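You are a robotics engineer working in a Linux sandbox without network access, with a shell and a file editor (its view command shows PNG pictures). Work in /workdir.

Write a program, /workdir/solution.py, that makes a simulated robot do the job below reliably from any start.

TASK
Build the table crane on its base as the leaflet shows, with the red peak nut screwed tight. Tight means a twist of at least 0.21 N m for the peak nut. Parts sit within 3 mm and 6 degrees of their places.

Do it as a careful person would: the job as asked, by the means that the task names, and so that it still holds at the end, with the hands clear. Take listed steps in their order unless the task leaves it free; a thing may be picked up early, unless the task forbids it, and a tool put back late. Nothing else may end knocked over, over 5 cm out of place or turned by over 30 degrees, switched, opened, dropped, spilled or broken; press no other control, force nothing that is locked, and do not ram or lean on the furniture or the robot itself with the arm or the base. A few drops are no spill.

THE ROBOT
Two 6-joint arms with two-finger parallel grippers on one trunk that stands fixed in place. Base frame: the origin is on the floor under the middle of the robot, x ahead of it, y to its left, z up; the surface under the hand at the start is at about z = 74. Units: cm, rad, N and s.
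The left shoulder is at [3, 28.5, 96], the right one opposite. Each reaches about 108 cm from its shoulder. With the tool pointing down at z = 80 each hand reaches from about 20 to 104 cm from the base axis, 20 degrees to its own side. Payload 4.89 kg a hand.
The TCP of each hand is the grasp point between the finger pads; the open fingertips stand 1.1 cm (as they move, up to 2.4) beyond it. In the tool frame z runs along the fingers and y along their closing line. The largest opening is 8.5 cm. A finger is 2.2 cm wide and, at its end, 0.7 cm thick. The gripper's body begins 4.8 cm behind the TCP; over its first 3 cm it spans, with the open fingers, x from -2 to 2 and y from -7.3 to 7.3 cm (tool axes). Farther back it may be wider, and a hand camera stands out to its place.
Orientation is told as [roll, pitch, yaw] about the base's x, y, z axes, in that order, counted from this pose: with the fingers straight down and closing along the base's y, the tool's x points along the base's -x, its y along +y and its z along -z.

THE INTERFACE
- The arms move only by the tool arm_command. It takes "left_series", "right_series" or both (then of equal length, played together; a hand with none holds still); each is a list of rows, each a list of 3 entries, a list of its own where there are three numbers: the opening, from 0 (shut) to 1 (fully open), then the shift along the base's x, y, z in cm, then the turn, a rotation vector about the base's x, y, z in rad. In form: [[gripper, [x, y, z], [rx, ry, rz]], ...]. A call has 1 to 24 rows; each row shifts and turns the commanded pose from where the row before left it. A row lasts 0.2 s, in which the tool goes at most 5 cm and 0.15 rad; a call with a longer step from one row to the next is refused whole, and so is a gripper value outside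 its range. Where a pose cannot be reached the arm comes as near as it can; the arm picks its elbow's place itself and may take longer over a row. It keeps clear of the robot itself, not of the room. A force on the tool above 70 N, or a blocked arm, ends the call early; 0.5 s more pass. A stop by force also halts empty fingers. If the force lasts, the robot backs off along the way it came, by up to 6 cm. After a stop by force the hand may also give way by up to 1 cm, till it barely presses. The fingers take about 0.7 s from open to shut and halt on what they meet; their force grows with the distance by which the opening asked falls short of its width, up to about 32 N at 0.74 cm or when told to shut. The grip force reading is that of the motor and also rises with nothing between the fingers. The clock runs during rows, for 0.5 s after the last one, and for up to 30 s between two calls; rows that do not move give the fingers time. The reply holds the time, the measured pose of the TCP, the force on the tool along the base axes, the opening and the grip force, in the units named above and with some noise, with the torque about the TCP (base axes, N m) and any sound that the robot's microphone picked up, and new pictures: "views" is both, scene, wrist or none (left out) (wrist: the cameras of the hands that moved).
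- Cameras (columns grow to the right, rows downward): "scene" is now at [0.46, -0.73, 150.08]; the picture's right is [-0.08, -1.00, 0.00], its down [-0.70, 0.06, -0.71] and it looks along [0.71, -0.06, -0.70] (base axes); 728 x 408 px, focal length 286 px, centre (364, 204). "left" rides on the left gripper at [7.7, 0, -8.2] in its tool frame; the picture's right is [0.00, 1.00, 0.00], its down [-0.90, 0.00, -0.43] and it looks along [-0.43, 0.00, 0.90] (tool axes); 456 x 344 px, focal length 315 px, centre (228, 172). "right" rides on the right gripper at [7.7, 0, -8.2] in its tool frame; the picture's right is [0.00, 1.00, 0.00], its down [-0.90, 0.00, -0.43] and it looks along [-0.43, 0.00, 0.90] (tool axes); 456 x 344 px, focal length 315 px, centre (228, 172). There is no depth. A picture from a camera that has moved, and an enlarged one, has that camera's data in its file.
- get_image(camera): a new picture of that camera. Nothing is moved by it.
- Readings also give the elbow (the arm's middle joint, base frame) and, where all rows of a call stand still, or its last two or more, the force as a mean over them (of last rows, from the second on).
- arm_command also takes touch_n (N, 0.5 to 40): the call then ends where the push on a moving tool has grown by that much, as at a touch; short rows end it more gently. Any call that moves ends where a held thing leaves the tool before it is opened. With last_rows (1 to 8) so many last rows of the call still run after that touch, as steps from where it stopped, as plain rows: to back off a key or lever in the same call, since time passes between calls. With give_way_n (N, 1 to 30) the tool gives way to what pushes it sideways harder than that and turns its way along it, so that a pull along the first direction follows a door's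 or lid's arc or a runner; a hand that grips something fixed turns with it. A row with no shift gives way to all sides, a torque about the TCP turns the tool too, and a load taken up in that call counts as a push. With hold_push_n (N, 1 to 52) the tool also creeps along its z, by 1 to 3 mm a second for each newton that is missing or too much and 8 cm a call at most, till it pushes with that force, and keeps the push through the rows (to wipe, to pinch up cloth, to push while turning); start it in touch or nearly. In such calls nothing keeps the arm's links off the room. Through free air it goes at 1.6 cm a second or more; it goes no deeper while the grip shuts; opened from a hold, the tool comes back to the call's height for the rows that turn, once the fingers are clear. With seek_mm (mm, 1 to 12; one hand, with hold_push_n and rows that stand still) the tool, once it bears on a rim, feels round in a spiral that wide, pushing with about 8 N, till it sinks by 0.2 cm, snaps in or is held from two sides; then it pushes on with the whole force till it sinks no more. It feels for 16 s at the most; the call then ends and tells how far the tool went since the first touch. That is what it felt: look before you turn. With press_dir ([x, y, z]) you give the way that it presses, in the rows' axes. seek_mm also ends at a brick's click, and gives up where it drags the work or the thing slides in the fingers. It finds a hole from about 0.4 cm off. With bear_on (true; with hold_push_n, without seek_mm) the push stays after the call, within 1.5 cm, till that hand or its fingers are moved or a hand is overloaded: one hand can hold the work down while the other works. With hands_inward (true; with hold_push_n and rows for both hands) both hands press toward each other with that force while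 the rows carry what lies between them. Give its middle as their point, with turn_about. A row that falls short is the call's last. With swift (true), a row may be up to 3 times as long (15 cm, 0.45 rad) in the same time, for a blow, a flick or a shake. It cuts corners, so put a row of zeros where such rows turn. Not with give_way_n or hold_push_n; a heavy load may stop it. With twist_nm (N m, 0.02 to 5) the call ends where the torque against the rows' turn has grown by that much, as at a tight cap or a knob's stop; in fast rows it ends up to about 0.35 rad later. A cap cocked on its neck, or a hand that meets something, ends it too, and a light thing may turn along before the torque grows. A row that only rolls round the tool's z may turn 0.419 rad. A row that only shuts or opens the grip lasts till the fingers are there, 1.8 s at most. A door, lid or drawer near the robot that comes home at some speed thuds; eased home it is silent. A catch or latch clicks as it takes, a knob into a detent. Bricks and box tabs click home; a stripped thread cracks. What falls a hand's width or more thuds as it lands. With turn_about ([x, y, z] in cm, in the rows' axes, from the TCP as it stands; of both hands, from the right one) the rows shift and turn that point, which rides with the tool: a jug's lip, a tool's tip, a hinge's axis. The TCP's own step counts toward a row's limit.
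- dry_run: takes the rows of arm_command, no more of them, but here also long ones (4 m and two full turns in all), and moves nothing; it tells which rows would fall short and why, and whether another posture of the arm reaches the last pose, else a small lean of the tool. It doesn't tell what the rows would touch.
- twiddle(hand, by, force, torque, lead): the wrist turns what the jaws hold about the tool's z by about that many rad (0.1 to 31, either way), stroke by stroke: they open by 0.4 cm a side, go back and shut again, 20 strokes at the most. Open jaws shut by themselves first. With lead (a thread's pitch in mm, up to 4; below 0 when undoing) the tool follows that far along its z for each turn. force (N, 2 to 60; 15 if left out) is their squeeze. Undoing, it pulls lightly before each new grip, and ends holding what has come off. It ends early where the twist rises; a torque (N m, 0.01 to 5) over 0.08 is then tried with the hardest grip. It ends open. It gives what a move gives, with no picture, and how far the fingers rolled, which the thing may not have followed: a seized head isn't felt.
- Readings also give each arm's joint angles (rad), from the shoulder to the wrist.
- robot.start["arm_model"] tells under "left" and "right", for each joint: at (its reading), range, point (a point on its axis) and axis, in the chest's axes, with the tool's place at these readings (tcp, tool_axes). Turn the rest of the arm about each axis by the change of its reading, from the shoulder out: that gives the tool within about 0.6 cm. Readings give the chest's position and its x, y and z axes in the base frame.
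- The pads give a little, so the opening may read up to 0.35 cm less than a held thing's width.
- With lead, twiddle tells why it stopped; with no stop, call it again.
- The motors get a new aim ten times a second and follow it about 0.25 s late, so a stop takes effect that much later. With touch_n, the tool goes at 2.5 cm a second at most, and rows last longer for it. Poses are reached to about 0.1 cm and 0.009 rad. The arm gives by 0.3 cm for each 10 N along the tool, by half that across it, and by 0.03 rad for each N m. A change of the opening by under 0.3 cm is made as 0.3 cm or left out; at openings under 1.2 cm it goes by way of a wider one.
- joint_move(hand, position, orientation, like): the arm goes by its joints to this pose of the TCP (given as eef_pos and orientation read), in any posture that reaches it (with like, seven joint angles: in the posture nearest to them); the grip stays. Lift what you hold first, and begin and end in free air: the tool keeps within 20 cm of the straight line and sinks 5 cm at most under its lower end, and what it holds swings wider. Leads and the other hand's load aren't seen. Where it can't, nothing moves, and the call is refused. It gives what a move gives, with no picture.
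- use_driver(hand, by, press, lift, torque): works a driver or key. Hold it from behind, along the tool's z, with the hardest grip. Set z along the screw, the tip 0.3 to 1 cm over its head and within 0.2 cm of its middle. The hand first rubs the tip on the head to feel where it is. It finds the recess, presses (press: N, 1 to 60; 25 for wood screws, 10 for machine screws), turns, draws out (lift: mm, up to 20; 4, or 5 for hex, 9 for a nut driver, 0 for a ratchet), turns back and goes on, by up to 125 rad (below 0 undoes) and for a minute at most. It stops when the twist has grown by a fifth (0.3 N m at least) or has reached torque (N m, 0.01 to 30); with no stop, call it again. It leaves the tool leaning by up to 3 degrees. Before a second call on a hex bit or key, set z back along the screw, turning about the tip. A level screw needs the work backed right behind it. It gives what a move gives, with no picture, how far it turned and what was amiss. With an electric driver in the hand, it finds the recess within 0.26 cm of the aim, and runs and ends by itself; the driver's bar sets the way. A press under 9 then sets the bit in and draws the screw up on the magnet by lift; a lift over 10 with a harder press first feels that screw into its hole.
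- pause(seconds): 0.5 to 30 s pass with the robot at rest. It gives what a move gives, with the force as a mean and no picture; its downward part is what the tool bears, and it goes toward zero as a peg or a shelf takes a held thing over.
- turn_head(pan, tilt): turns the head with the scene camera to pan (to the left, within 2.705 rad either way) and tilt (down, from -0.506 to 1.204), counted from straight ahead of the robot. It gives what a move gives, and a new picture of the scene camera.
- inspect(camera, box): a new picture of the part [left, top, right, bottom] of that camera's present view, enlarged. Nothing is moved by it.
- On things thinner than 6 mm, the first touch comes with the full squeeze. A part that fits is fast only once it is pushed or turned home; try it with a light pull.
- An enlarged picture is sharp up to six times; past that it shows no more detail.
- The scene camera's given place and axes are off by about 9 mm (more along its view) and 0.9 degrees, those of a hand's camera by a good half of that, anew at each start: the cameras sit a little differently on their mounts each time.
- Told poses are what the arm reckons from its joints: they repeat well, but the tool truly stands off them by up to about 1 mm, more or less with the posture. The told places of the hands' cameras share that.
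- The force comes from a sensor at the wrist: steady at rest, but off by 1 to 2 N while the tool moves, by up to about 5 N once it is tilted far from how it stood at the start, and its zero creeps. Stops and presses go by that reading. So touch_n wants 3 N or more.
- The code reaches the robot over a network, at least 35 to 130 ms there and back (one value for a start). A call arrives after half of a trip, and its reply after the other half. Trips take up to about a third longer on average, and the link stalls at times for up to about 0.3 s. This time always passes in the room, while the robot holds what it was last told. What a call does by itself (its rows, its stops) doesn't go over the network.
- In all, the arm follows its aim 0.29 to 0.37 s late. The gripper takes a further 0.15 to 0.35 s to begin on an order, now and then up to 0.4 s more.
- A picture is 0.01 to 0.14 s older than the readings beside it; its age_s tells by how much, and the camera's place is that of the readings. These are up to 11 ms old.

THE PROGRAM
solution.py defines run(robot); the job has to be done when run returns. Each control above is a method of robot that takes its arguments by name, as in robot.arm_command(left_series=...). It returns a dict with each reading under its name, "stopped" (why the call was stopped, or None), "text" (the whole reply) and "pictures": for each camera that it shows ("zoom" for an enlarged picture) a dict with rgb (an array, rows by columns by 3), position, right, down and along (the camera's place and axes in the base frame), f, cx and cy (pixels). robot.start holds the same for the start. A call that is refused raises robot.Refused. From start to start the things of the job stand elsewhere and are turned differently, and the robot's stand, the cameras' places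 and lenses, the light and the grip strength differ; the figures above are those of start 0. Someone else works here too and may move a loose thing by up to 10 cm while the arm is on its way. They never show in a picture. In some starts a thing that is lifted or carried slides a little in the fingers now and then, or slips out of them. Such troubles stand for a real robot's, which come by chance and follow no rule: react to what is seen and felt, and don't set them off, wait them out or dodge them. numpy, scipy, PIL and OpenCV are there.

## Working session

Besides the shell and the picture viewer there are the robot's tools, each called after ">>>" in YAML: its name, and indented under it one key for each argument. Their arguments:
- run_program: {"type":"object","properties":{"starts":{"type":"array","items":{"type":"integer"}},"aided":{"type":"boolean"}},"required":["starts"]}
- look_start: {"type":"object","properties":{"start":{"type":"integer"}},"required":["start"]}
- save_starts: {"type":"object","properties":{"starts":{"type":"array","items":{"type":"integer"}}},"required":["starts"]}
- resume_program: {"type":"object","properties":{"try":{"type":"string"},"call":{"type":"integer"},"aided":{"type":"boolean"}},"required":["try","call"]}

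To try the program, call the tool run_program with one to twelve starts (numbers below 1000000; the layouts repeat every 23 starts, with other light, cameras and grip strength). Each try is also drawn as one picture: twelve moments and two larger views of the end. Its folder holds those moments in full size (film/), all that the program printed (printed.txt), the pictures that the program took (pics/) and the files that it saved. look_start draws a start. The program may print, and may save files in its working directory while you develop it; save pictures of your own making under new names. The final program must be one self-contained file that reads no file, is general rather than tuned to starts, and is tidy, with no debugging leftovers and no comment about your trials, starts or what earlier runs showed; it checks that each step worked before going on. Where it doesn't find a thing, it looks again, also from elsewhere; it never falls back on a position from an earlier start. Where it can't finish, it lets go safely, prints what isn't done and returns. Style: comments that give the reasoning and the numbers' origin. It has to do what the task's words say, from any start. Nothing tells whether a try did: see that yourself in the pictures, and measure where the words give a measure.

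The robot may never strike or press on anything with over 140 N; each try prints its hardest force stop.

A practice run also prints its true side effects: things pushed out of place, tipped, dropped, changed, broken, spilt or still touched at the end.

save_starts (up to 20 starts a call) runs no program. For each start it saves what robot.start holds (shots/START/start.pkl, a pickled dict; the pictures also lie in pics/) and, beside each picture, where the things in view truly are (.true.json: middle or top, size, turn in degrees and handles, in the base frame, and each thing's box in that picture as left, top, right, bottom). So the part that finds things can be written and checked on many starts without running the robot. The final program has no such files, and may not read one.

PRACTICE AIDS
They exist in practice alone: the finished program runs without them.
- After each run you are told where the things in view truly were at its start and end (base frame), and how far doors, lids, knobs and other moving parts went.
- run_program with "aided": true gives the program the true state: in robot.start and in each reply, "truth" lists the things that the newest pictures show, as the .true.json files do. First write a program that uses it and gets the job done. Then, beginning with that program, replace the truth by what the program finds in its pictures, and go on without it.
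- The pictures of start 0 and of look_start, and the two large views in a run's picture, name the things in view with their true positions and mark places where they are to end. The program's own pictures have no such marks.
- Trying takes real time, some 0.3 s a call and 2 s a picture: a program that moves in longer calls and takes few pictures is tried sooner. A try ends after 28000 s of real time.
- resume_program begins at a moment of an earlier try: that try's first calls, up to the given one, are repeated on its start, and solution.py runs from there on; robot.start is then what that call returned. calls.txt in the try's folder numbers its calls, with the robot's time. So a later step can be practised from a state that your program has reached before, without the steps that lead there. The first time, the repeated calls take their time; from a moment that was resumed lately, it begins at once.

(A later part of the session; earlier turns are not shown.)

```bash
cd /workdir; cat src/j_build.py
```

```text
# ----------------------------------------------------------------- building

GENTLE = 30        # slows a straight move to 0.8 cm a second, so that a touch stops it within 0.2 cm
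PITCH_MM = 1.25    # of the nut's thread, from how far it sinks in a turn
TORQUE = .27       # the task asks for 0.21 N m; the reading is off by up to 0.03
PATIENCE = 70      # the pieces of work and weighted troubles allowed for one step; picking up a fallen part takes about 5


class Builder:
    def __init__(self, robot):
        self.robot = robot
        self.hands = [Hand(robot, side) for side in ('left', 'right')]
        self.world = World(74.)
        self.watcher = Watcher(self.world, self.hands)
        self.planner = Planner(self.world, self.hands)
        self.tight = False
        self.aim = np.eye(4)    # the tool pose at which a hand was last to take or seat a part
        self.unsure_at = None   # a point round which the table needs a new look
        self.crane_unsure = False

    def build(self):
        """Does the next thing that needs doing, until all is done or one step has taken too much."""
        world, effort = self.world, collections.Counter()
        while True:
            number = len(world.crane)
            if effort[number] > PATIENCE:
                raise Stuck('step %d went wrong too often' % number)
            if self.tight and number <= NUT:
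                raise Stuck('the tower has fallen with the jib screwed on')
            try:
                if not number:
                    self.watcher.get_bearings(.4 * math.sin(effort[0]))
                    self.unsure_at = world.crane[0].middle if self.watcher.missing() else None
                elif self.work():
                    return
            except (Trouble, self.robot.Refused) as trouble:
                print('Step %d: %s.' % (number, trouble))
                effort[number] += getattr(trouble, 'weight', Trouble.weight)
                self.take_stock(trouble)
            effort[number] += 1

    def take_stock(self, trouble):
        """Notes what a trouble means for the steps that follow."""
        tool = self.watcher.active.tool
        if isinstance(trouble, Dropped):
            self.forget(trouble.thing)
            # The hand stops up to 7 cm beyond where the part left it.
            self.crane_unsure = any(length((part.middle - self.unsure_at)[:2]) < part.shape.radius + 8 for part in self.world.crane[1:])
        elif not isinstance(trouble, Changed):
            self.planner.failed.append(self.aim)
        if self.unsure_at is None:
            self.unsure_at = (self.aim if apart(self.aim, tool)[0] < 15 else tool)[:3, 3]

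    def forget(self, thing):
        self.unsure_at = thing.middle
        self.world.things = self.world.others(thing)

    def work(self):
        """Does one piece of work.  Gives whether the crane is finished."""
        world, watcher = self.world, self.watcher
        if watcher.active.holds:
            self.put_down(watcher.active, self.planner.way_down(watcher.active))
        elif self.crane_unsure:
            self.crane_unsure = False
            watcher.audit()
        elif self.unsure_at is not None:
            point, self.unsure_at = self.unsure_at, None
            watcher.look_round(point)
        elif len(world.crane) > NUT and not self.tight:
            self.tighten()
            self.square_up()
        elif not world.step:
            self.square_up()
            return True
        elif not any(world.adopt(thing) for thing in world.loose()):
            self.carry(self.planner.next_move())
        return False

    def carry(self, move):
        note('move', move.hand.side, move.thing.shape.name, move.final, move.cost, move.grip.pitch / DEG, tilts(move.pick) / DEG, 'pinch' * (move.place is None))
        self.take(move)
        if move.thing is self.world.crane[0]:
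            self.slide(move.hand, move.place[:3, 3] - move.pick[:3, 3])
        elif move.final:
            self.put_in(move.hand, move.place)
        elif move.place is not None:
            self.put_down(move.hand, move.place)

    def take(self, move):
        """Looks at a part from close by, goes round it, grips it and checks the grip's width."""
        world, watcher, hand, thing, grip = self.world, self.watcher, move.hand, move.thing, move.grip
        name, planned, self.aim = thing.shape.name, thing.pose, move.pick
        watcher.go(hand, watcher.vantage(hand, move.pick, grip.open, thing, apply(move.pick, [[0, 0, 1]])[0], (6, 9)), grip.open)
        views = [hand.look()]
        if watcher.refit(thing, views) is False and not thing.vague:
            self.lose(thing)
            raise Changed('the %s is no longer where it was' % name)
        if watcher.strike_missing(views, thing):
            raise Changed('a part beside the %s is no longer where it was' % name)
        pick = thing.pose @ inverse(planned) @ move.pick
        if not self.suits(hand, pick, grip.open, world.others(thing)):
            raise Trouble('the %s lies otherwise than planned' % name)
        self.go_round(hand, pick, name)
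        hand.set_gap(0)
        note('gap', hand.gap, grip.width)
        # The gap tells a part's width to within 0.06 cm; the cab's and the counterweights' sides differ by only 0.2.
        error = abs(hand.gap - grip.width)
        twins = [T for T in (thing.pose @ thing.shape.lookalikes)[1:]
                 if abs(np.ptp(apply(T, thing.shape.corners) @ pick[:3, 1]) - hand.gap) < error - .06]
        if hand.gap > EMPTY and (move.place is None or error < .35 and not (twins and error > .13)):
            hand.holds, hand.width, hand.origin = thing, hand.gap, hand.tool
            hand.grip = inverse(thing.pose) @ hand.tool if move.place is None else grip.tool
            return
        hand.set_gap(max(grip.open, hand.gap + 2 * SLACK))
        hand.straight(backed(hand.tool, LIFT))
        if twins and error < .5:
            sights = watcher.sights(views, thing)
            thing.pose = world.lay(thing.shape, max(twins, key=lambda T: judge(thing.shape, T, sights)[0])).pose
        else:
            self.lose(thing)
        raise Trouble('the %s is not as wide between the fingers as it should be' % name)

    def lose(self, thing):
        """Has a part looked for anew."""
        if thing in self.world.crane:
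            self.crane_unsure = True
        else:
            self.forget(thing)

    def go_round(self, hand, tool, name):
        """Lowers the open fingers round a part, ready to stop at a touch."""
        above = backed(tool, LIFT)
        way = find_way(self.world, hand.arm, hand.tool, above, hand.gap, self.world.things)
        # Feeling for a touch makes the hand slow, so a long way is gone without.
        if not way or len(way) > 1:
            self.watcher.go(hand, above)
            way = []
        stopped = hand.follow(way + [line(above if way else hand.tool, tool)], touch_n=5)
        note('at pick', stopped, hand.tool[:3, 3] - tool[:3, 3])
        if apart(hand.tool, tool)[0] > .3:
            hand.straight(backed(hand.tool, LIFT))
            raise Trouble('the hand did not get round the %s: %s' % (name, stopped))

    def suits(self, hand, T, gap, things):
        """Whether a hand can take up a pose, to within the models' doubt."""
        return hand.arm.spare(T[None])[0] > .1 and self.world.hand_room(hand.arm, T[None], gap, things)[0] > -.05

    def let_go(self, hand):
        hand.holds = None
        hand.set_gap(hand.width + 2 * SLACK)

    def look_back(self, hand, thing):
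        """Draws the open hand away from a part and looks at it."""
        gap = hand.opening * FULL_GAP
        self.watcher.go(hand, self.watcher.vantage(hand, hand.tool, gap, thing, thing.middle, (6, 9)), lift=LIFT)
        return hand.look()

    def check_grip(self, hand, view):
        """Measures how the part sits in the fingers, where it may have slid or turned.  Gives whether that was clear."""
        thing = hand.holds
        score, T = find_in_hand(thing.shape, thing.pose, self.watcher.sights([view], thing)[0])
        change = inverse(hand.tool) @ T @ hand.grip
        note('in hand', thing.shape.name, score, change[:3, 3], turn_vector(change[:3, :3]) / DEG, hand.gap)
        if score > GOOD:
            thing.pose, hand.grip = T, inverse(T) @ hand.tool
        return score > GOOD

    def put_down(self, hand, place):
        """Sets the held part on the table, with the tool about at place."""
        world, watcher, thing = self.world, self.watcher, hand.holds
        goal, self.aim = place @ inverse(hand.grip), place
        watcher.go(hand, shifted(place, LIFT * UP), lift=LIFT)
        view = hand.look()
        if watcher.strike_missing([view], thing):
            self.unsure_at = place[:3, 3]
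        clear = self.check_grip(hand, view)
        # A part that has turned in the fingers is levelled again, as far as the hand has room.
        if self.suits(hand, goal @ hand.grip, hand.width + 2 * SLACK, world.others(thing)):
            place = goal @ hand.grip
            if sum(apart(hand.tool, shifted(place, LIFT * UP))) > .3:
                hand.straight(shifted(place, LIFT * UP))
        stopped = hand.straight(shifted(place, -.6 * UP), GENTLE / 1.5, touch_n=3)
        note('down', stopped, hand.tool[:3, 3] - place[:3, 3])
        if clear and thing.bottom > Thing(thing.shape, goal).bottom + .8:
            hand.straight(shifted(hand.tool, LIFT * UP))
            world.spots = world.spots[np.linalg.norm(world.spots - thing.middle[:2], axis=1) > 8]
            raise Changed('something is in the way where the %s was to be set down' % thing.shape.name)
        self.let_go(hand)
        laid = world.lay(thing.shape, thing.pose)
        thing.pose, thing.resting, thing.vague = laid.pose, laid.resting, False
        if not watcher.refit(thing, [self.look_back(hand, thing)]) or not thing.resting:
            self.forget(thing)

    def slide(self, hand, shift):
        """Slides the gripped base over the table."""
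        base = hand.holds
        try:
            hand.straight(shifted(hand.tool, shift), 8)
        except Dropped:
            print('The base has slipped out of the fingers.')
        self.let_go(hand)
        base.pose = upright(base.pose, self.world.table)
        self.crane_unsure = not self.watcher.check_built(base, self.watcher.sights([self.look_back(hand, base)], base))

    def put_in(self, hand, place):
        """Takes the held part to its place on the crane, seats it, lets go and checks that it sits."""
        world, watcher, thing, step = self.world, self.watcher, hand.holds, self.world.step
        below, clear, lift, self.aim = world.crane[step.on], step.depth + .7, LIFT, place
        # Of the part's poses that are alike, the one that will match its seat is kept.
        hand.grip = inverse(world.place) @ place
        thing.pose = hand.tool @ inverse(hand.grip)

        def goal(height=0.):
            return shifted(world.place @ hand.grip, height * UP)

        # The chamfers take up about 0.15 cm; after two misses the hand feels round by that much.
        for aside in np.array([(0, 0, 0), (0, 0, 0), (1, 0, 0), (-1, 0, 0), (0, 1, 0), (0, -1, 0)]) * .14:
            above = watcher.vantage(hand, goal(clear - LIFT), hand.gap, below, world.place[:3, 3], (LIFT + 1, LIFT + 4))
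            watcher.go(hand, above, lift=lift)
            sights, lift = [], 0
            for last in (False, True):
                view = hand.look()
                hidden = last and world.blocks_view(hand.tool[None], world.others(thing))[0]
                if not hidden and not self.check_grip(hand, view):
                    raise Trouble('it is not clear how the %s sits in the fingers' % step.name)
                sights += watcher.sights([view], below)
                seen = watcher.check_built(below, sights)
                if seen is False or last and seen is None and below is world.crane[0]:
                    self.crane_unsure = True
                    raise Changed('the %s is not where it was' % below.shape.name)
                if not all(self.suits(hand, goal(h), hand.width + SLACK, world.others(thing)) for h in (0, clear)):
                    raise Trouble('as the %s sits in the fingers, the hand has no room at its place' % step.name)
                if not last:
                    watcher.go(hand, goal(clear))
            tool = shifted(goal(), aside)
            hand.straight(shifted(tool, clear * UP))
            note('above', hand.tool[:3, 3] - tool[:3, 3])
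            if self.push_in(hand, step, tool) if step.push else self.ease_in(hand, step, tool, view):
                break
            hand.straight(goal(clear), 4)
        else:
            raise Trouble('the %s does not go in' % step.name)
        self.let_go(hand)
        thing.pose = shifted(world.place, THREAD * UP * (step.name == 'nut'))
        if step.name != 'nut':
            self.check_seated(hand, thing, below)
        if not world.adopt(thing):
            raise Trouble('the %s does not sit in its place' % step.name)

    def push_in(self, hand, step, tool):
        """Lowers the held part until the tool is at this pose or meets the step's force.  Gives whether it went all the way."""
        # The arm gives by 0.3 cm for each 10 N, so it aims that much lower, and by 0.2 cm more for the doubt in height.
        end = THREAD * (step.name == 'nut')
        stopped = hand.straight(shifted(tool, (end - .2 - .03 * step.push) * UP), GENTLE, touch_n=step.push)
        note('push', stopped, hand.tool[:3, 3] - tool[:3, 3], hand.force)
        return hand.tool[2, 3] - tool[2, 3] < end + SEATED

    def ease_in(self, hand, step, tool, view):
        """Lowers a part to just above its seat.  Gives whether it went in freely.

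        Beside the tower's axis the tower would tip before the wrist felt a push.  So the part stops 0.35 cm past each
        point where it could catch, and the camera checks that the jib is still where the given view shows it.
        """
        jib = self.world.crane[JIB]

        def find_jib(T, view):
            sights = self.watcher.sights([view], jib)
            T = fit(jib.shape, T, sights, [.3, .3, .1, .02, .02, .03])
            return T, judge(jib.shape, T, sights, True)[0], Marks(sights[0], jib.shape, T)

        before, score, _ = find_jib(jib.pose, view)
        # The hook's swivel meets the hole 3.65 cm above the seat; all other rims are 0.8 to 1 cm above it.
        for height in (3.3, .45) if step.name == 'hook' else (.45,):
            stopped = hand.straight(shifted(tool, height * UP), GENTLE, touch_n=3)
            _, new_score, marks = find_jib(before, hand.look())
            shifts = np.linalg.norm(marks.view.project(apply(before, marks.points))[0] - marks.pixels, axis=1) * marks.depths / marks.view.f
            note('ease', height, stopped, hand.tool[:3, 3] - tool[:3, 3], score, new_score, shifts @ marks.lengths / (marks.lengths.sum() + 1), marks.shown)
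            # A part that slides in moves the jib by up to 0.1 cm.
            if stopped or marks.shown > .1 and (shifts @ marks.lengths > .16 * marks.lengths.sum() or new_score < score - .25):
                return False
        hand.straight(shifted(tool, .1 * UP), GENTLE, touch_n=3)
        return True

    def check_seated(self, hand, thing, below):
        """Looks how a part that was just let go sits; in doubt, again from both sides."""
        world, watcher = self.world, self.watcher
        views = [self.look_back(hand, thing)]
        for doubt, reaches in (([.1, .1, .3, .03, .03, .05], (.3, .15, .1)), (LEANING / 3, (1, .7, .5, .3, .15, .1))):
            watcher.check_built(below, watcher.sights(views, below))
            sights = watcher.sights(views, thing)
            T = fit(thing.shape, world.place, sights, doubt, reaches)
            score, seen = judge(thing.shape, T, sights, True)
            change = inverse(world.place) @ T
            note('seated', thing.shape.name, score, seen, change[:3, 3], turn_vector(change[:3, :3]) / DEG)
            if len(views) > 1 or score > GOOD + .1 and length(change[:3, 3]) < SEATED:
                break
            views += watcher.look_at(hand, thing.middle, 22, (1.3, .3), (-1.3, .3))
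        thing.pose, thing.resting = T, False
        if score < GOOD:
            self.forget(thing)
            self.crane_unsure = True
            raise Changed('the %s is not to be seen in its place' % thing.shape.name)

    def reach_nut(self):
        """Brings open fingers round the nut's ring from straight above."""
        world, watcher, (jib, nut) = self.world, self.watcher, self.world.crane[JIB:NUT + 1]
        options = self.planner.options(nut.shape, nut.pose, world.others(nut), LIFT, .01)
        own = np.array([grip.cost for grip in nut.shape.grips])
        hand = min(self.hands, key=lambda h: (options[h][0] + own).min() - (h is watcher.active))
        k = (options[hand][0] + own).argmin()
        if np.isinf(options[hand][0][k]):
            raise Stuck('no hand reaches the nut')
        self.aim, grip, before = options[hand][1][k], nut.shape.grips[k], nut.pose
        watcher.go(hand, shifted(self.aim, 5 * UP), grip.open)
        if watcher.check_built(jib, watcher.sights([hand.look()], jib)) is False:
            self.crane_unsure = True
            raise Changed('the jib is not where it was')
        self.go_round(hand, shifted(self.aim, (nut.pose - before)[:3, 3] * [1, 1, 0]), 'nut')
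        hand.width = grip.width
        return hand

    def tighten(self):
        """Screws the nut down until the twist rises, and checks that it is then on its seat."""
        world, watcher, hand = self.world, self.watcher, self.watcher.active
        jib, nut = world.crane[JIB:NUT + 1]
        if length(hand.tool[:3, 3] - nut.middle) > 2 or tilts(hand.tool) > 3 * DEG:
            hand = self.reach_nut()
        above_nut = hand.tool[2, 3] - nut.pose[2, 3]
        # The thread takes about 38 rad.  The wrist drifts as it twiddles, so it is centred again every 9 rad.
        for _ in range(7):
            hand.straight(pose(nut.pose[:3, 3] + above_nut * UP, swing(hand.tool[:3, 2], -UP) @ hand.tool[:3, :3]), 4)
            reply = hand.read(self.robot.twiddle(hand=hand.side, by=9., lead=PITCH_MM, torque=TORQUE))
            hand.opening = hand.gap / FULL_GAP
            views, seat_z = [hand.look()], seat(STEPS[NUT - 1], jib.pose)[2, 3]
            nut.pose = upright(nut.pose, max(nut.pose[2, 3] - reply['fingers rolled'] * PITCH_MM / 20 / math.pi, seat_z))
            if watcher.check_built(nut, watcher.sights(views, nut)) is False:
                world.crane = world.crane[:NUT]
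                self.forget(nut)
                raise Changed('the nut is not on its stud')
            height = nut.pose[2, 3] - seat_z
            note('twiddle', reply['stopped'], reply['fingers rolled'], height, reply[hand.side + '_torque'], hand.tool[:3, 3] - nut.pose[:3, 3])
            if 'torque' in (reply['stopped'] or ''):
                self.tight = height < SEATED
                if self.tight:
                    nut.pose = seat(STEPS[NUT - 1], jib.pose)
                    break
                # It binds above its seat, so it is eased by a quarter turn to let it settle.
                hand.read(self.robot.twiddle(hand=hand.side, by=-1.5))
        hand.straight(shifted(hand.tool, LIFT * UP))
        if not self.tight:
            raise Stuck('the nut does not get tight')

    def square_up(self):
        """Checks the crane and turns the jib back in line with the base.  Tightening twists the tower by the play of its joints."""
        world, (base, jib) = self.world, (self.world.crane[0], self.world.crane[JIB])
        for last in (False, False, True):
            self.watcher.audit()
            twist = heading(inverse(base.pose) @ jib.pose)
            note('twist', twist / DEG, (inverse(base.pose) @ jib.pose)[:3, 3], turn_vector((inverse(base.pose) @ jib.pose)[:3, :3]) / DEG)
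            # 0.9 degrees are under 3 mm at the jib's tip.
            if abs(twist) < .9 * DEG or last:
                return
            hand = self.reach_nut()
            hand.set_gap(0)
            # The twist limit is far under what would undo the nut.
            stopped = hand.straight(turned_about(hand.tool, jib.pose[:3, 3], turn(-twist * UP)), 8, twist_nm=.1)
            note('turned', stopped)
            self.let_go(hand)
            hand.straight(shifted(hand.tool, LIFT * UP))
            deck = world.crane[JIB - 1]
            world.shift(deck, turned_about(deck.pose, jib.pose[:3, 3], turn(-twist * UP)))

    def withdraw(self):
        """Sets down what is in the fingers, at worst where the hand is, and takes the hands away from the table."""
        hand = self.watcher.active
        for last in (False, False, True):
            try:
                if hand.holds and last:
                    hand.straight(shifted(hand.tool, (self.world.table - hand.holds.bottom) * UP), 10, touch_n=3)
                    self.let_go(hand)
                elif hand.holds:
                    self.put_down(hand, self.planner.way_down(hand))
                self.watcher.go(hand, hand.rest, lift=LIFT)
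                return
            except (Trouble, self.robot.Refused) as trouble:
                print('Drawing back: %s.' % trouble)


def run(robot):
    builder = Builder(robot)
    try:
        builder.build()
        print('The crane is built and its nut is tight.')
    except Trouble as trouble:
        left = [step.name for step in STEPS[max(len(builder.world.crane) - 1, 0):]]
        print('Gave up: %s. Not built in: %s. The nut is %s.'
              % (trouble, ', '.join(left) or 'nothing', 'tight' if builder.tight else 'not tight'))
    builder.withdraw()
```

```bash
cd /workdir; cat src/i_watch.py
```

```text
# ------------------------------------------------------- moving and watching

# Tool poses for a survey by the left hand, as (x, y, z, inward tilt); the right hand's are their mirror images.
# From 33 cm up each picture covers 55 x 40 cm of the table, and together they cover all that the hands reach.
SURVEY = [(64, 36, 34, 12 * DEG), (80, 36, 32, 0), (76, 6, 32, 0), (64, 6, 34, 12 * DEG)]


class Watcher:
    """Moves the hands, one at a time, and keeps the picture of the world up to date."""

    def __init__(self, world, hands):
        self.world, self.hands = world, hands
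        self.active = hands[0]

    def go(self, hand, T, gap=None, lift=0.):
        """Moves a hand to T on a free way, which begins straight up by lift.  The other hand goes to its rest first."""
        for other in self.hands:
            if other is not hand and apart(other.tool, other.rest)[0] > 3:
                self.travel(other, other.rest)
        # The fingers open on the way, if they have room for that from its start.
        if gap and self.world.hand_room(hand.arm, hand.tool[None], gap, self.world.things)[0] > .5:
            hand.opening = gap / FULL_GAP
        self.travel(hand, T, lift)
        if gap and hand.opening != gap / FULL_GAP:
            hand.set_gap(gap)

    def travel(self, hand, T, lift=0.):
        world, things, load = self.world, self.world.others(hand.holds), hand.load
        # A part that is taken off a pin or out of a hole has to come up all the way first.
        while hand.holds and 0 < lift < 6 and world.room(apply(shifted(hand.tool, lift * UP), load[:, :3])[None], load[:, 3], things)[0] < 0:
            lift += 1
        start = shifted(hand.tool, lift * UP) if hand.holds else backed(hand.tool, lift)
        legs = find_way(world, hand.arm, start, T, max(hand.gap, hand.opening * FULL_GAP), things, load)
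        if legs is None:
            raise Trouble('the %s hand has no free way' % hand.side)
        self.active = hand
        stopped = hand.follow([line(hand.tool, start)] * (lift > 0) + legs)
        if stopped or apart(hand.tool, T)[0] > 1:
            raise Trouble('the %s hand was held up on its way: %s' % (hand.side, stopped))

    def look_at(self, hand, point, distance, *stances):
        """Views of a point from a distance.  Each stance is a wrist roll and an outward tilt; the hand comes as near to it as it can."""
        world, arm, views = self.world, hand.arm, []
        leans = [(0, 0)] + list(itertools.product(np.array([15, 30, 45]) * DEG, np.arange(8) * 45 * DEG))
        leans = [(math.sin(t) * math.cos(a), math.sin(t) * math.sin(a), -math.cos(t)) for t, a in leans]
        z, rolls = np.repeat(leans, 13, 0), np.tile(np.linspace(-2.7, 2.7, 13), len(leans))
        tools = arm.tools(point - 10 * z, z, rolls)
        # A little above the picture's middle the fingers hide nothing.
        tools[:, :3, 3] = point - tools[:, :3, :3] @ apply(hand.mount, distance * unit([[0, -.08, 1]]))[0]
        tools = tools[(arm.spare(tools) > 1) & (tools[:, 2, 3] > world.table + LOOSE_HEIGHT + 4)]
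        tools = tools[world.hand_room(arm, tools, FULL_GAP, world.things) > 2] if len(tools) else tools
        for roll, tilt in stances if len(tools) else ():
            wanted = math.sin(tilt) * unit((point - arm.root) * [1, 1, 0]) - math.cos(tilt) * UP
            wanted = arm.tools(point[None], wanted[None], np.array([roll]))[0]
            self.go(hand, min(tools, key=lambda T: apart(T, wanted)[1]), FULL_GAP)
            views.append(hand.look())
        return views

    def survey(self, hand, yaw=0.):
        """Views of a hand's half of the table."""
        views = []
        for x, y, z, tilt in SURVEY:
            at = [x, y if hand.side == 'left' else -y, self.world.table + z]
            T = pose(at, turn([0, tilt, 0]) @ turn(yaw * UP) @ FINGERS_DOWN)
            if self.world.hand_room(hand.arm, T[None], FULL_GAP, self.world.things)[0] > 2:
                self.go(hand, T, FULL_GAP)
                views.append(hand.look())
        return views

    def vantage(self, hand, T, gap, thing, point, heights):
        """A tool pose near T, raised by one of the heights, from which a thing's edges round a point show well."""
        world = self.world
        shifts = grid((-6, -3, 0, 3, 6), (-6, -3, 0, 3, 6), heights)
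        shifts = shifts[np.argsort(np.linalg.norm(shifts - heights[0] * UP, axis=1), kind='stable')]
        tools = shifted(T, shifts)
        tools = tools[hand.arm.spare(tools) > LEAST_SPARE]
        if len(tools):
            tools = tools[world.hand_room(hand.arm, tools, gap, world.others(hand.holds), hand.load) > .8]
        best, most = shifted(T, min(heights[0], LIFT) * UP), -1
        for rank, tool in enumerate(tools[:25]):
            held = [Thing(hand.holds.shape, tool @ inverse(hand.grip))] if hand.holds else []
            marks = Marks(Sight(View(hand, tool, gap), world.others(thing, hand.holds) + held), thing.shape, thing.pose)
            hidden = held and world.blocks_view(tool[None], world.others(hand.holds))[0]
            # Edges count by their length and nearness to the point, and have to run both ways in the picture.
            weights = marks.lengths / (1 + (np.linalg.norm(apply(thing.pose, marks.points) - point, axis=1) / 5) ** 4)
            merit = min(np.linalg.eigvalsh(marks.normals.T * weights @ marks.normals)[0] / 90, 1) - .015 * rank - .5 * bool(hidden)
            if merit > most:
                best, most = tool, merit
            if most > .985 - .015 * rank:
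                break
        return best

    def sights(self, views, *apart_from):
        return [Sight(view, self.world.others(*apart_from)) for view in views]

    def nearer_first(self, point):
        """The hands in the order in which they are asked to look at a point.  Changing hands takes time."""
        return sorted(self.hands, key=lambda hand: length(hand.arm.root - point) - 25 * (hand is self.active))

    def get_bearings(self, yaw):
        """Surveys the table with the hands turned by yaw, calibrates the cameras on the base and finds the parts."""
        world = self.world
        world.things = []
        views = [view for hand in self.hands for view in self.survey(hand, yaw)]
        self.place_leaflet(views)
        for view in views[::-1]:
            self.locate('base', [view], GOOD + .1)
        if not world.all('base'):
            raise Trouble('the base is nowhere to be seen')
        base = world.all('base')[0]
        seen_at = {hand: self.calibrate(hand, base, views) for hand in self.hands[::-1]}
        one, other = seen_at.values()
        if apart(one, other)[0] > .7:
            raise Changed('the hands see the base at different places')
        # Each arm's told poses are off by about 1 mm; the mean of the two is taken as true.
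        base.pose = pose((one + other)[:3, 3] / 2, one[:3, :3])
        world.table = base.pose[2, 3]
        for hand in self.hands:
            hand.offset = base.pose[:3, 3] - seen_at[hand][:3, 3]
            hand.tool = shifted(hand.tool, hand.offset)
        for view in views:
            view.tool = shifted(view.tool, view.hand.offset)
        # Only the stripe tells the front from the back, and a single view may have had it hidden.
        sights = self.sights(views, base)
        base.pose = max((base.pose, base.pose @ spin(math.pi)), key=lambda T: judge(base.shape, T, sights)[0])
        world.crane = [base]
        self.place_leaflet(views)
        for name in self.missing() + ['stand']:
            self.locate(name, views, GOOD + .1)
        # Parts are set down at least 8 cm from the table's edge.
        inner = cv2.erode(table_top(self.sights(views), world.table).view(np.uint8), np.ones((33, 33), np.uint8))
        world.spots = CELLS[::4, ::4][(inner[::4, ::4] > 0) & (np.abs(CELLS[::4, ::4] - [70, 0]) < [21, 45]).all(2)]

    def place_leaflet(self, views):
        world = self.world
        T = find_leaflet([Sight(view, []) for view in views], world.table)
        if T is not None:
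            world.things = world.others(*world.all('leaflet')) + [Thing(world.kit['leaflet'], T)]

    def calibrate(self, hand, base, views):
        """Finds how a camera truly sits on its hand, from new views of the base.  Gives the base's pose as this hand sees it."""
        told, start, sights, poses = hand.mount, upright(base.pose), [], []
        near = np.linalg.norm(CELLS - base.middle[:2], axis=2) < 9
        # Rolled and tilted views tell the camera's shift from its turn, and both from the table's height.
        for distance, *stance in ((30, 0, 0), (24, 1.5, 0), (24, 0, .6), (24, -1.5, 0), (34, .8, .3), (34, -.8, .3)):
            for view in self.look_at(hand, base.middle, distance, stance) if len(sights) < 4 else ():
                views.append(view)
                sight = Sight(view, [])
                score, T = max(search(base.shape, [sight], start[2, 3], near), key=first, default=(0, None))
                if score > GOOD:
                    T = min(T, T @ spin(math.pi), key=lambda T: apart(T, start)[1])
                    sights.append(sight)
                    poses.append(fit(base.shape, T, [sight], [1, 1, 1, .02, .02, .1]))

        def adopt(y):
            hand.mount = told @ pose(y[:3], turn(y[3:6]))
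            return nudged(start, np.r_[y[6:9], 0, 0, y[9]], start[:3, 3])

        def misses(y):
            T = adopt(y)
            return np.concatenate([m.misses(T) for m in marks])

        if len(sights) >= 3:
            # The mount is told to within about 0.5 cm and 0.5 degrees.
            x, doubt = np.zeros(10), np.array([.7, .7, .7, .015, .015, .015, 2, 2, 1, .1])
            # First each view's edges are matched by its own fit, then by the one that all share.
            for blurs in ((20, 4, 1), (.6,), (.6,), (.6,)):
                marks = [Marks(sight, base.shape, T).match(.12) for sight, T in zip(sights, poses)]
                for blur in blurs:
                    for m in marks:
                        m.blur = blur
                    x = settle(misses, np.concatenate([m.weights for m in marks]) * blur ** 2, x, doubt)
                poses = [adopt(x)] * len(sights)
            scores = [max(judge(base.shape, T, [sight])[0] for T in (poses[0], poses[0] @ spin(math.pi))) for sight in sights]
            note('calibrated', hand.side, x, scores)
            if sum(score > GOOD + .1 for score in scores) >= 3:
                return poses[0]
        hand.mount = told
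        raise Trouble("the %s hand's views of the base do not agree" % hand.side)

    def refit(self, thing, views):
        """Brings a loose thing's pose up to date.  Gives whether the views show it there, or None if they don't show enough."""
        shape, sights = thing.shape, self.sights(views, thing)
        if judge(shape, thing.pose, sights)[1] < .3:
            return None
        doubt, found = RESTING if thing.resting else LEANING / 8, []
        # A fair score may still come from a pose that is 0.5 cm off, so short of a high one the search is widened.
        for reaches, by_colour in (((), False), ((1, .7, .5), False), ((1.5, 1, .5), True)):
            T = fit(shape, fit(shape, thing.pose, sights, doubt, reaches, by_colour=by_colour), sights, doubt, (.3, .15, .1))
            found.append((judge(shape, T, sights, not thing.resting)[0] - .03 * len(found), T))
            note('refit', shape.name, found[-1][0], apart(T, thing.pose))
            if found[-1][0] > SURE:
                break
        score, T = max(found, key=first)
        if score > GOOD + .05:
            self.world.shift(thing, T)
        return score > GOOD + .05

    def check_built(self, part, sights, turns=(0,)):
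        """Brings the pose of a part of the crane up to date.  Gives whether the views show it there, or None if they leave it open."""
        world, name = self.world, part.shape.name
        level = world.foreseen(pose(world.table * UP))[world.crane.index(part)].pose[2, 3]
        # A seated part's height is known, and only the jib may hang a little askew.
        start = part.pose if name in ('jib', 'nut') else upright(part.pose, level)
        tilt = {'base': .002, 'jib': .02}.get(name, .006)
        doubt, found = [.5, .5, .1 if name == 'nut' else .03, tilt, tilt, .1], []
        # A narrow search may lock on a neighbouring edge; a wide one has to do clearly better to count.
        for angle, reaches in itertools.product(turns, ((.3, .15, .1), (1, .6, .3, .15, .1))):
            T = fit(part.shape, start @ spin(angle), sights, doubt, reaches)
            score, seen = judge(part.shape, T, sights, True)
            found.append((score - .04 * bool(found), score, seen, T))
        _, score, seen, T = max(found, key=first)
        change = inverse(part.pose) @ T
        note('built', name, score, seen, change[:3, 3], turn_vector(change[:3, :3]) / DEG)
        if score < GOOD or seen < .2:
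            return False if score < ABSENT and seen > .4 else None
        # Only base and jib are long enough to tell the poses of what is on them.
        if name in ('base', 'jib'):
            world.shift(part, T)
        part.pose = T
        return True

    def audit(self):
        """Looks at the crane; in doubt, from more sides.  A part that isn't in its place, and all after it, no longer count as built."""
        world, base, views = self.world, self.world.crane[0], []
        top = world.crane[:JIB + 1][-1]
        for stances in (((.5, .25), (-.5, .25)), ((1.8, .1), (-1.8, .1))):
            point = np.r_[base.middle[:2], top.middle[2]]
            views += self.look_at(self.nearer_first(point)[0], point, 30, *stances)
            if not self.check_built(base, self.sights(views, base)):
                self.find_base()
            # The lower slabs are hidden under the upper ones.  The tower's joints let the jib turn by 4 degrees.
            there = {part: number < min(3, len(world.crane) - 2)
                     or self.check_built(part, self.sights(views, part), (0, -.06, .06) if number == JIB else (0,))
                     for number, part in enumerate(world.crane[1:], 1)}
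            for step, part in list(zip(STEPS, world.crane[1:]))[::-1]:
                if there[part]:
                    there[world.crane[step.on]] = True
            if there.get(top, True) and False not in there.values():
                return
        for step, part in zip(STEPS, world.crane[1:]):
            if there.get(world.crane[step.on]) is False:
                there[part] = False
        gone = [part for part in world.crane if there.get(part) is False]
        if gone:
            world.crane, world.things = world.crane[:world.crane.index(gone[0])], world.others(*gone)
            raise Changed('the %s is no longer in its place' % gone[0].shape.name)

    def find_base(self):
        """Looks for the base round where it was; it stands loose, so it may have been moved with all that is on it."""
        world, base = self.world, self.world.crane[0]
        views = self.look_at(self.nearer_first(base.middle)[0], base.middle, 42, (0, 0), (1.3, 0), (-1.3, 0))
        if self.check_built(base, self.sights(views, base)):
            return
        start, near = base.pose, np.linalg.norm(CELLS - base.middle[:2], axis=2) < 18
        found = []
        for _, T in search(base.shape, self.sights(views, *world.crane), world.table, near):
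            for P in (T, T @ spin(math.pi)):
                world.shift(base, upright(P, world.table))
                found.append((judge(base.shape, base.pose, self.sights(views, base), True)[0], base.pose))
        score, T = max(found, key=first, default=(0, None))
        world.shift(base, T if score > GOOD else start)
        if not self.check_built(base, self.sights(views, base)):
            raise Stuck('the base is nowhere to be seen')

    def strike_missing(self, views, *apart_from):
        """Forgets the loose things that the views should show and don't.  Gives whether there were any."""
        world, gone = self.world, []
        for thing in world.loose():
            if thing not in apart_from and any(view.frames(thing.middle) for view in views):
                score, seen = judge(thing.shape, thing.pose, self.sights(views, thing))
                if seen > .7 and score < GOOD and not self.refit(thing, views):
                    note('gone', thing.shape.name, thing.middle, score, seen)
                    gone.append(thing)
        world.things = world.others(*gone)
        return bool(gone)

    def missing(self):
        return [name for name in self.world.kit if name != 'stand' and len(self.world.all(name)) < COUNTS[name]]

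    def open_table(self, sights):
        """The cells of the table top that aren't behind the leaflet."""
        world = self.world
        area = table_top(sights, world.table)
        for leaflet in world.all('leaflet'):
            area &= np.abs(apply(inverse(leaflet.pose), at_height(CELLS, world.table)) - [20, 0, 0])[..., :2].max(2) > 20
        return area

    def locate(self, name, views, least):
        """Adds the parts of a kind that the views show, with at least that score, lying as they usually do."""
        world, shape = self.world, self.world.kit[name]
        while len(world.all(name)) < COUNTS[name]:
            sights, best = self.sights(views), (least, None)
            for score, T in search(shape, sights, world.table, self.open_table(sights)):
                if world.part_room(Thing(shape, T), world.things) > -.45:
                    best = max(best, (score, T), key=first)
                if best[0] > max(least, SURE):
                    break
            if best[1] is None:
                break
            # The table's height isn't known until the base has been measured.
            world.things.append(world.lay(shape, best[1]) if world.crane else Thing(shape, best[1]))
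            note('found', name, best[0], world.things[-1].middle, lean(best[1]) / DEG, world.things[-1].resting)

    def floors(self):
        """Heights on the crane at which a fallen part may have come to rest, each with its cells."""
        for part in self.world.crane[1:JIB + 1]:
            covered = any(length((other.middle - part.middle)[:2]) < 1 and other.shape is part.shape and other.middle[2] > part.middle[2]
                          for other in self.world.crane)
            if not covered:
                top = max(part.shape.prisms, key=lambda prism: prism[3] * prism[4])
                yield part.pose[2, 3] + top[2] + top[5], np.linalg.norm(CELLS[..., None, :] - part.balls[0][0, ::3, :2], axis=3).min(2) < 2

    def unlikely(self, shape, T):
        """What speaks against a loose part at T: it reaches into something, or nothing holds it up."""
        world, thing = self.world, self.world.lay(shape, T)
        # Holes and sockets aren't modelled, so a part in or over its place may seem to reach into the crane.
        at_place = world.step and world.step.name == shape.name and length((T - world.place)[:2, 3]) < 1.5
        room = world.part_room(thing, world.things)
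        sunk = max(world.table - thing.bottom - .25, -room - .35 - at_place, 0)
        return min(.4 * sunk, .4) + (0 if thing.resting else .02 + min(.2 * max(room - .5, 0), .2))

    def guesses(self, shape, views, point):
        """Scores and poses for a missing part at the patches of its colour, those near a point first."""
        world, sights = self.world, self.sights(views)
        unlikely = functools.partial(self.unlikely, shape)
        spots = [(spot, floor) for floor, cells in [(world.table, self.open_table(sights))] + list(self.floors())
                 for spot in itertools.islice(patches(shape, sights, floor, cells), 4)]
        for spot, floor in sorted(spots, key=lambda pair: length(pair[0] - point[:2]))[:5]:
            yield search_tumbled(shape, sights, spot, floor, unlikely)
        # It may also have fallen into its place, or part of the way.
        if world.step and world.step.name == shape.name and length(point[:2] - world.place[:2, 3]) < 8:
            for height in np.arange(0, world.step.depth, .7):
                T = fit(shape, shifted(world.place, height * UP), sights, LEANING / 3)
                score, seen = judge(shape, T, sights, True)
                yield score * min(seen, 1) - .1 * (shape.name == 'slab'), T

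    def track_down(self, shape, views, point, doubts):
        """Looks for a part that may lie any way.  Unless the views leave no doubt, the hand goes for a closer look.

        doubts: the scores and things for which even that wasn't clear.  Gives whether the part was found.
        """
        world, best = self.world, (ABSENT, None)
        for score, T in self.guesses(shape, views, point):
            if score > best[0] and all(length(t.middle - Thing(shape, T).middle) > 2 for _, t in doubts if t.shape is shape):
                best = (score, T)
            if best[0] > SURE:
                break
        score, T = best
        if T is None:
            return False
        thing = world.lay(shape, T)
        note('guess', shape.name, score, thing.middle, lean(T) / DEG, thing.resting)
        if score < SURE or not thing.resting:
            world.things.append(thing)
            near = self.look_at(self.nearer_first(thing.middle)[0], thing.middle, 18 + shape.radius, (0, .3), (2, .2), (-2, .2))
            # What it fell on may have been pushed.
            self.strike_missing(near, thing)
            world.things.remove(thing)
            sights, unlikely = self.sights(near), functools.partial(self.unlikely, shape)
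            T = fit(shape, T, sights, LEANING)
            score, T = max((judge(shape, T, sights, True)[0] - .05 - unlikely(T), T),
                           search_tumbled(shape, sights, thing.middle[:2], thing.middle[2] - 1.2, unlikely), key=first)
            thing = world.lay(shape, T)
            views += near
        note('tracked', shape.name, score, thing.middle, lean(T) / DEG, thing.resting)
        if score > GOOD + .1:
            world.things.append(thing)
        else:
            doubts.append((score, thing))
        return score > GOOD + .1

    def look_round(self, point):
        """Looks what has changed round a point; while parts are missing, from more sides and all over the table."""
        world, views, doubts, hands = self.world, [], [], self.nearer_first(point)
        under = np.r_[point[:2], world.table + 1]

        def rounds():
            place = world.place[:3, 3] if world.step else world.crane[JIB].middle
            over_place = point[2] > place[2] > world.table + 5 and length(point - place) < 12
            yield (self.look_at(hands[0], place, 24, (.8, .2), (-.8, .2)) if over_place else []) \
                + self.look_at(hands[0], under, 36, (0, 0), (1.6, 0))
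            yield self.look_at(hands[0], under, 40, (-1.6, 0), (0, .5))
            for hand in hands:
                yield self.survey(hand)
            for hand in hands[::-1]:
                yield self.look_at(hand, world.crane[0].middle, 30, (-1.6, 0), (1.6, 0), (2.7, 0)) + self.look_at(hand, place, 24, (0, .3))

        for more in rounds():
            views += more
            self.strike_missing(views)
            for name in self.missing():
                while name in self.missing() and self.track_down(world.kit[name], views, point, doubts):
                    pass
            if not self.missing():
                return
        for score, thing in sorted(doubts, key=first, reverse=True):
            if score > ABSENT and thing.shape.name in self.missing():
                thing.vague = True
                world.things.append(thing)
```

```bash
cd /workdir; cat src/h_search.py; cat dev/harness.py
```

```text
# ---------------------------------------------------------------- searching

RESTING = np.array([1, 1, .05, .02, .02, .3])    # how far a part on a known floor may shift and turn in a fit
LEANING = np.array([1, 1, 1, .3, .3, .3])
IN_HAND = np.array([.3, .1, .3, .02, .15, .02])    # the same for a held part, in the tool's axes
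SLID = np.array([.005, .1, .3, .005, .003, .005])  # and for one that can only have slid down the pads
GOOD = .5      # a true pose scores 0.6 to 0.95
SURE = .78     # a wrong one doesn't score as much as this
ABSENT = .36   # an empty place scores less than this
# The table as far as the arms reach, in cells of 0.5 cm.
CELLS = np.dstack(np.meshgrid(np.arange(35, 125, .5), np.arange(-80, 80, .5), indexing='ij'))


@functools.lru_cache(None)
def leanings(shape):
    """A part's rests, and poses like them for directions 25 degrees apart that may point down."""
    k = np.arange(66) + .5
    z, angle = 1 - k / 33, k * math.pi * (3 - math.sqrt(5))
    poses = list(shape.rests)
    for down in np.c_[np.sqrt(1 - z ** 2) * np.cos(angle), np.sqrt(1 - z ** 2) * np.sin(angle), z]:
        # Symmetry makes many of them one, and nothing stands on end that is as long as the jib.
        known = -(np.array(poses)[:, None] @ shape.alike)[..., 2, :3]
        if (known @ down).max() < math.cos(15 * DEG) and ((shape.corners - shape.middle) @ down).max() < 6:
            poses.append(shape.lowered(down))
    return np.array(poses)


def at_height(cells, z):
    return np.dstack([cells, np.full(cells.shape[:2], z)])


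def stencils(shape, outlines, size, band):
    """For each colour of a part: where a picture should show it, and a band round that where it shouldn't."""
    colours = list(dict.fromkeys(['any'] + [colour for _, colour in shape.pieces]))
    label = np.zeros(size[::-1], np.uint8)
    for (_, colour), pixels in zip(shape.pieces, outlines):
        fill(label, pixels, colours.index(colour) + 1)
    for number, colour in enumerate(colours[1:], 2):
        inside = label == number
        near = cv2.dilate(inside.view(np.uint8), np.ones((2 * band + 1,) * 2, np.uint8)) > 0
        yield colour, inside, near & ~inside & (label != 1)


def judge(shape, T, sights, expected=False):
    """How well the views bear out a part at T (0 to 1), and how many whole views of it that rests on.

    Its edges have to show, and its colour has to stand out from what is round it.  A part that is expected there,
    in the hand or on the crane, often has its like behind it, so it only has to show its colour.
    """
    sums, edges, seen = {}, np.zeros(2), 0.
    for sight in sights:
        view = sight.view
        marks = Marks(sight, shape, T).match(.1)
        if marks.shown < .1:
            continue
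        seen += marks.shown
        edges += marks.lengths @ (marks.strength * ramp(np.abs(marks.offsets), 2, 1)), marks.lengths.sum()
        outlines = [view.project(apply(T, corners))[0] for corners, _ in shape.pieces]
        depth = view.project(apply(T, shape.middle[None]))[1][0]
        band = max(2, round(.35 * view.f / max(depth, 5)))
        low, high = np.clip([np.vstack(outlines).min(0) - band, np.vstack(outlines).max(0) + band + 2], 0, view.size).astype(int)
        pixels = np.dstack(np.meshgrid(np.arange(low[0], high[0]), np.arange(low[1], high[1])))
        for colour, *areas in stencils(shape, [o - low for o in outlines], high - low, band):
            likeness, shown = sight.evidence(colour, pixels, depth - .5)
            if expected:
                likeness, shown = sample(view.colours[colour], pixels) * areas[0], sample(sight.front, pixels) > depth - .5
            sums[colour] = sums.get(colour, 0) + np.array([[likeness[a & shown].sum(), (a & shown).sum()] for a in areas])
    contrasts = [np.subtract(*(s[:, 0] / (s[:, 1] + 1))) for s in sums.values() if s[0, 1] > 15]
    if not contrasts:
        return 0., 0.
    return math.sqrt(max(np.mean(contrasts), 0) * edges[0] / (edges[1] + 1)), seen


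def slid_poses(shape, T, sight, count=5):
    """Poses to which a held part may have slid from T, by a sweep over all that the pads allow: those with most edges in place."""
    view, axes = sight.view, sight.view.tool[:3, :3]
    du, dv = (cv2.Sobel(view.image, -1, k, 1 - k, scale=1 / 8) for k in (1, 0))
    # For 8 directions: where an edge runs across that direction, widened to half a step of the sweep.
    maps = [ramp(np.linalg.norm(math.cos(a) * du + math.sin(a) * dv, axis=2), .02, .07) for a in np.arange(8) * math.pi / 8]
    maps = np.vstack([cv2.GaussianBlur(cv2.dilate(m, np.ones((3, 3))), (0, 0), 1.5) for m in maps])
    shifts = grid(np.arange(-1, 1.01, .1), (0,), np.arange(-.8, 1.51, .1))
    pivot, found = apply(view.tool, [[0, 0, 1.5]])[0], []
    for angle in np.arange(-42, 43, 3) * DEG:
        turned = nudged(T, np.array([0, 0, 0, 0, angle, 0]), pivot, axes)
        marks = Marks(sight, shape, turned)
        if len(marks.points):
            pixels = np.clip(view.project(apply(turned, marks.points) + (shifts @ axes.T)[:, None])[0], 0, view.size - 1)
            pixels[..., 1] += np.round(np.arctan2(*marks.normals.T[::-1]) * 8 / math.pi) % 8 * view.size[1]
            scores = sample(maps, pixels) @ marks.lengths / marks.lengths.sum()
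            found.append((scores.max(), shifted(turned, axes @ shifts[scores.argmax()])))
    return [T for _, T in sorted(found, key=first)[-count:]]


def find_in_hand(shape, T, sight):
    """The score and pose of a held part that was at T.

    One view leaves its distance in doubt by 0.15 cm, which is worse than the grip was known.  So the part is taken to have
    stayed, or to have slid straight down, unless another pose scores clearly better.
    """
    sights, axes = [sight], sight.view.tool[:3, :3]
    level = unit(np.cross(axes[:, 1], UP))
    plumb = np.c_[level, axes[:, 1], np.cross(level, axes[:, 1])]
    found = [(.025 * down, fit(shape, shifted(T, -down * UP), sights, SLID, (.2, .12, .08), plumb)) for down in (0, .3, .6, .9)]
    for start in [T] + slid_poses(shape, T, sight):
        P = fit(shape, start, sights, IN_HAND, (.25, .15, .08), axes)
        found.append((.07 + .03 * apart(P, T)[0] + .15 * apart(P, T)[1], P))
    scores = [judge(shape, P, sights, True)[0] for _, P in found]
    k = np.argmax([score - handicap for score, (handicap, _) in zip(scores, found)])
    return scores[k], found[k][1]


def vote(sights, colour, z):
    """For each cell at height z: its mean likeness to a colour over the views that show it."""
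    total, count = 0, 0
    for sight in sights:
        likeness, shown = sight.evidence(colour, *sight.view.project(at_height(CELLS, z)))
        total, count = total + likeness * shown, count + shown
    return (total / np.maximum(count, 1)).astype(np.float32)


def table_top(sights, z):
    """The cells that the views show to be on the table: those within the outline of its green."""
    green = cv2.erode((vote(sights, 'table', z) > .6).view(np.uint8), np.ones((5, 5), np.uint8))
    top = np.zeros_like(green)
    if green.any():
        cv2.fillConvexPoly(top, cv2.convexHull(cv2.findNonZero(green)), 1)
    return top > 0


def patches(shape, sights, floor, area):
    """Middles of the patches of a part's colour that no known thing explains, the strongest first."""
    width = min(.25 * shape.radius, 1.5)
    votes = cv2.GaussianBlur(vote(sights, shape.colour, floor + 1.2) * area, (0, 0), width / .5)
    while votes.max() > .3:
        peak = CELLS[np.unravel_index(votes.argmax(), votes.shape)]
        near = np.linalg.norm(CELLS - peak, axis=2) < shape.radius
        # The mean of the joined cells is nearer to the part's middle than the peak is.
        labels = cv2.connectedComponents(((votes > .4 * votes.max()) & near).view(np.uint8))[1]
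        joined = labels == labels.flat[votes.argmax()]
        yield CELLS[joined].mean(0)
        votes[joined | (np.linalg.norm(CELLS - peak, axis=2) < 3 * width)] = 0


def rough_poses(shape, sights, spot, floor, rests, count):
    """Tries a part at every yaw and place round a spot, against views redrawn as seen from above.  Gives the best poses."""
    scale, z = np.clip(22 / shape.radius, 3, 8), floor + 1.2
    span = 2 * math.pi / shape.turns if len(rests) == 1 and lean(rests[0]) < .1 else 2 * math.pi
    yaws = np.linspace(0, span, math.ceil(span / min(.7 / shape.radius, .2)), endpoint=False)
    poses = lying(shape, np.array(rests)[:, None], yaws, np.r_[spot, floor]).reshape(-1, 4, 4)
    play = int(max(.6 * shape.radius, 1.5) * scale)
    scores = np.zeros((len(poses), 2 * play + 1, 2 * play + 1), np.float32)
    for sight in sights:
        eye, most = sight.view.camera[:3, 3], 1.5 * shape.radius + 3
        outlines = []
        for corners, _ in shape.pieces:
            rays = apply(poses, corners) - eye
            outlines.append(scale * np.clip(eye[:2] + rays[..., :2] * (z - eye[2]) / np.minimum(rays[..., 2:], -1) - spot, -most, most))
        half = int(max(np.abs(o).max() for o in outlines)) + 4
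        steps = np.arange(-half - play, half + play + 1) / scale
        pixels, depth = sight.view.project(at_height(spot + np.dstack(np.meshgrid(steps, steps)), z))
        windows = {}
        for k in range(len(poses)):
            for colour, inside, band in stencils(shape, [o[k] + half for o in outlines], (2 * half + 1,) * 2, 3):
                if colour not in windows:
                    likeness, shown = sight.evidence(colour, pixels, depth)
                    windows[colour] = (likeness - .5) * shown
                weights = inside / (inside.sum() + 20) - band / (band.sum() + 20)
                scores[k] += cv2.matchTemplate(windows[colour], weights.astype(np.float32), cv2.TM_CCORR)
    best = scores.max((1, 2)).reshape(len(rests), -1)
    peaks = np.flatnonzero((best >= np.roll(best, 1, 1)) & (best >= np.roll(best, -1, 1)) & (best > max(.7 * best.max(), 0)))
    found = []
    for k in peaks[np.argsort(-best.flat[peaks])]:
        row, column = np.unravel_index(scores[k].argmax(), scores[k].shape)
        T = shifted(poses[k], np.array([column - play, row - play, 0]) / scale)
        if len(found) < count and all(apart(shape.likest(T, other), other)[1] > .25 for other in found):
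            found.append(T)
    return found


def best_sights(sights, point, count=3):
    """The views that show a point freely, steeply and from near."""
    merits = []
    for sight in sights:
        pixels, depth = sight.view.project(point + grid((-2, 0, 2), (-2, 0, 2), (0,))[None])
        steep = unit(sight.view.camera[:3, 3] - point)[2]
        shown = (sample(sight.front, pixels, cv2.INTER_NEAREST) > depth - 1).mean()
        merits.append(shown ** 2 * steep / math.sqrt(depth.mean()) * (steep > .45) * (shown > .3) * (depth.min() > 9))
    return [sights[i] for i in np.argsort(merits)[::-1][:count] if merits[i] > 0]


def merit(shape, T, sights):
    """The score of a pose; less where under half of the part is in view."""
    score, seen = judge(shape, T, sights)
    return score * min(seen / .5, 1)


def search(shape, sights, floor, area):
    """For each patch of a part's colour within an area: the score and best pose for the part lying there as it usually does."""
    for spot in itertools.islice(patches(shape, sights, floor, area), 10):
        chosen = best_sights(sights, np.r_[spot, floor + 1.2])
        poses = [fit(shape, T, chosen, RESTING) for T in rough_poses(shape, chosen, spot, floor, shape.rests[:1], 4)] if chosen else []
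        if poses:
            yield max(((merit(shape, T, chosen), T) for T in poses), key=first)


def search_tumbled(shape, sights, spot, floor, unlikely):
    """The score and best pose for a part that may lie any way at a spot.  unlikely(T) is taken off each pose's score."""
    chosen = best_sights(sights, np.r_[spot, floor + 1.2], 4)
    if not chosen:
        return 0, None

    def refined(T):
        T = fit(shape, T, chosen, LEANING, (.4, .25, .15, .1))
        return merit(shape, T, chosen) - unlikely(T), T

    # The rough poses may be 15 degrees off.  The outline of the colour draws them in from farther than the edges would.
    reaches = np.array([1, .7, .5, .3]) * min(.3 * shape.radius + .4, 2.5)
    starts = [fit(shape, T, chosen, LEANING, reaches, by_colour=True) for T in rough_poses(shape, chosen, spot, floor, leanings(shape), 8)]
    score, T = max(map(refined, starts + rough_poses(shape, chosen, spot, floor, shape.rests, 3)), key=first, default=(0, None))
    if T is None:
        return 0, None
    return max([(score, T)] + [refined(T @ other) for other in shape.lookalikes[1:]], key=first)


def find_leaflet(sights, z):
    """The pose of the leaflet's foot, or None: the nearest straight edge of white that is far longer than any grey part."""
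    paper = (vote(sights, 'paper', z) > .5).view(np.uint8)
    starts = CELLS[1:][paper[1:] > paper[:-1]]
    lines = []
    for angle in np.arange(-30, 31) * DEG:
        depth = starts @ [math.cos(angle), math.sin(angle)]
        lines += [starts[np.abs(depth - d) < .6] for d in np.unique((2 * depth).round()) / 2]
    lines = [points for points in lines if len(np.unique(points[:, 1])) > 44]
    if not lines:
        return None
    nearest = min(points[:, 0].mean() for points in lines)
    points = max((points for points in lines if points[:, 0].mean() < nearest + 1.5), key=len)
    slope, offset = np.polyfit(points[:, 1], points[:, 0], 1)
    y = np.percentile(points[:, 1], [5, 95]).mean()
    return pose([offset + slope * y - .25, y, z], turn(-math.atan(slope) * UP) @ turn([0, 16 * DEG, 0]))


"""Development only: runs the program with recording and notes in a file."""
import sys,time,traceback,pickle,resource; sys.path.insert(0,'/workdir/dev')
import numpy as np, crane as C, rec, snap
def fmt(a):
    if isinstance(a,(float,np.floating)): return '%.2f'%a
    if isinstance(a,(tuple,list,np.ndarray)): return '['+' '.join(fmt(x) for x in a)+']'
    return str(a)[:48]
class Stop(BaseException): pass
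def run(robot,hook=None,main=None,resume=None,limit=1400,until=None):
    """resume: (run, call).  until(builder): ends the try when true at the start of a piece of work."""
    r=rec.Rec(robot,resume and snap.start(resume[0]),resume[1] if resume else 0); log=open('notes.txt','w'); B=[]; t0=time.process_time(); w0=time.time(); sf=open('snaps.pkl','wb')
    t00=robot.start.get('t',0) or 0
    def note(*a): log.write('%3d %5.0f %4.0f '%(r.n,r.t,time.time()-w0)+' '.join(map(fmt,a))+'\n'); log.flush()
    C.note=note
    def pr(*a): log.write('%3d %5.0f %4.0f !! '%(r.n,r.t,time.time()-w0)+' '.join(map(str,a))+'\n'); log.flush(); print('%d %.0fs'%(r.n,r.t),*a)
    C.print=pr
    init,look,work=C.Builder.__init__,C.Hand.look,C.Builder.work
    def binit(s,rb):
        init(s,rb); B.append(s)
        if resume: snap.restore(s,snap.load(resume[0])[resume[1]])
        if hook: hook(s,r,note)
    def hlook(h):
        if r.t>t00+limit: raise Stop('dev time limit')
        w=B[0].world; r.tag=sys._getframe(1).f_code.co_name
        r.note('world',h.side,h.tool,h.gap,[(t.shape.name,t.pose,t is h.holds) for t in w.things],h.mount,w.table)
        return look(h)
    def bwork(b):
        pickle.dump((r.n,snap.take(b)),sf); sf.flush()
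        if until and until(b): raise Stop('until')
        return work(b)
    C.Builder.__init__=binit; C.Hand.look=hlook; C.Builder.work=bwork
    try: (main or C.run)(r)
    except Stop as e: print('STOP',e)
    except Exception: note('CRASH'); print(traceback.format_exc()[-1200:])
    finally: C.Builder.__init__=init; C.Hand.look=look; C.Builder.work=work
    print('calls',r.n,'t',r.t,'cpu %.0f real %.0f'%(time.process_time()-t0,time.time()-w0),'MB',resource.getrusage(resource.RUSAGE_SELF).ru_maxrss//1000)
```

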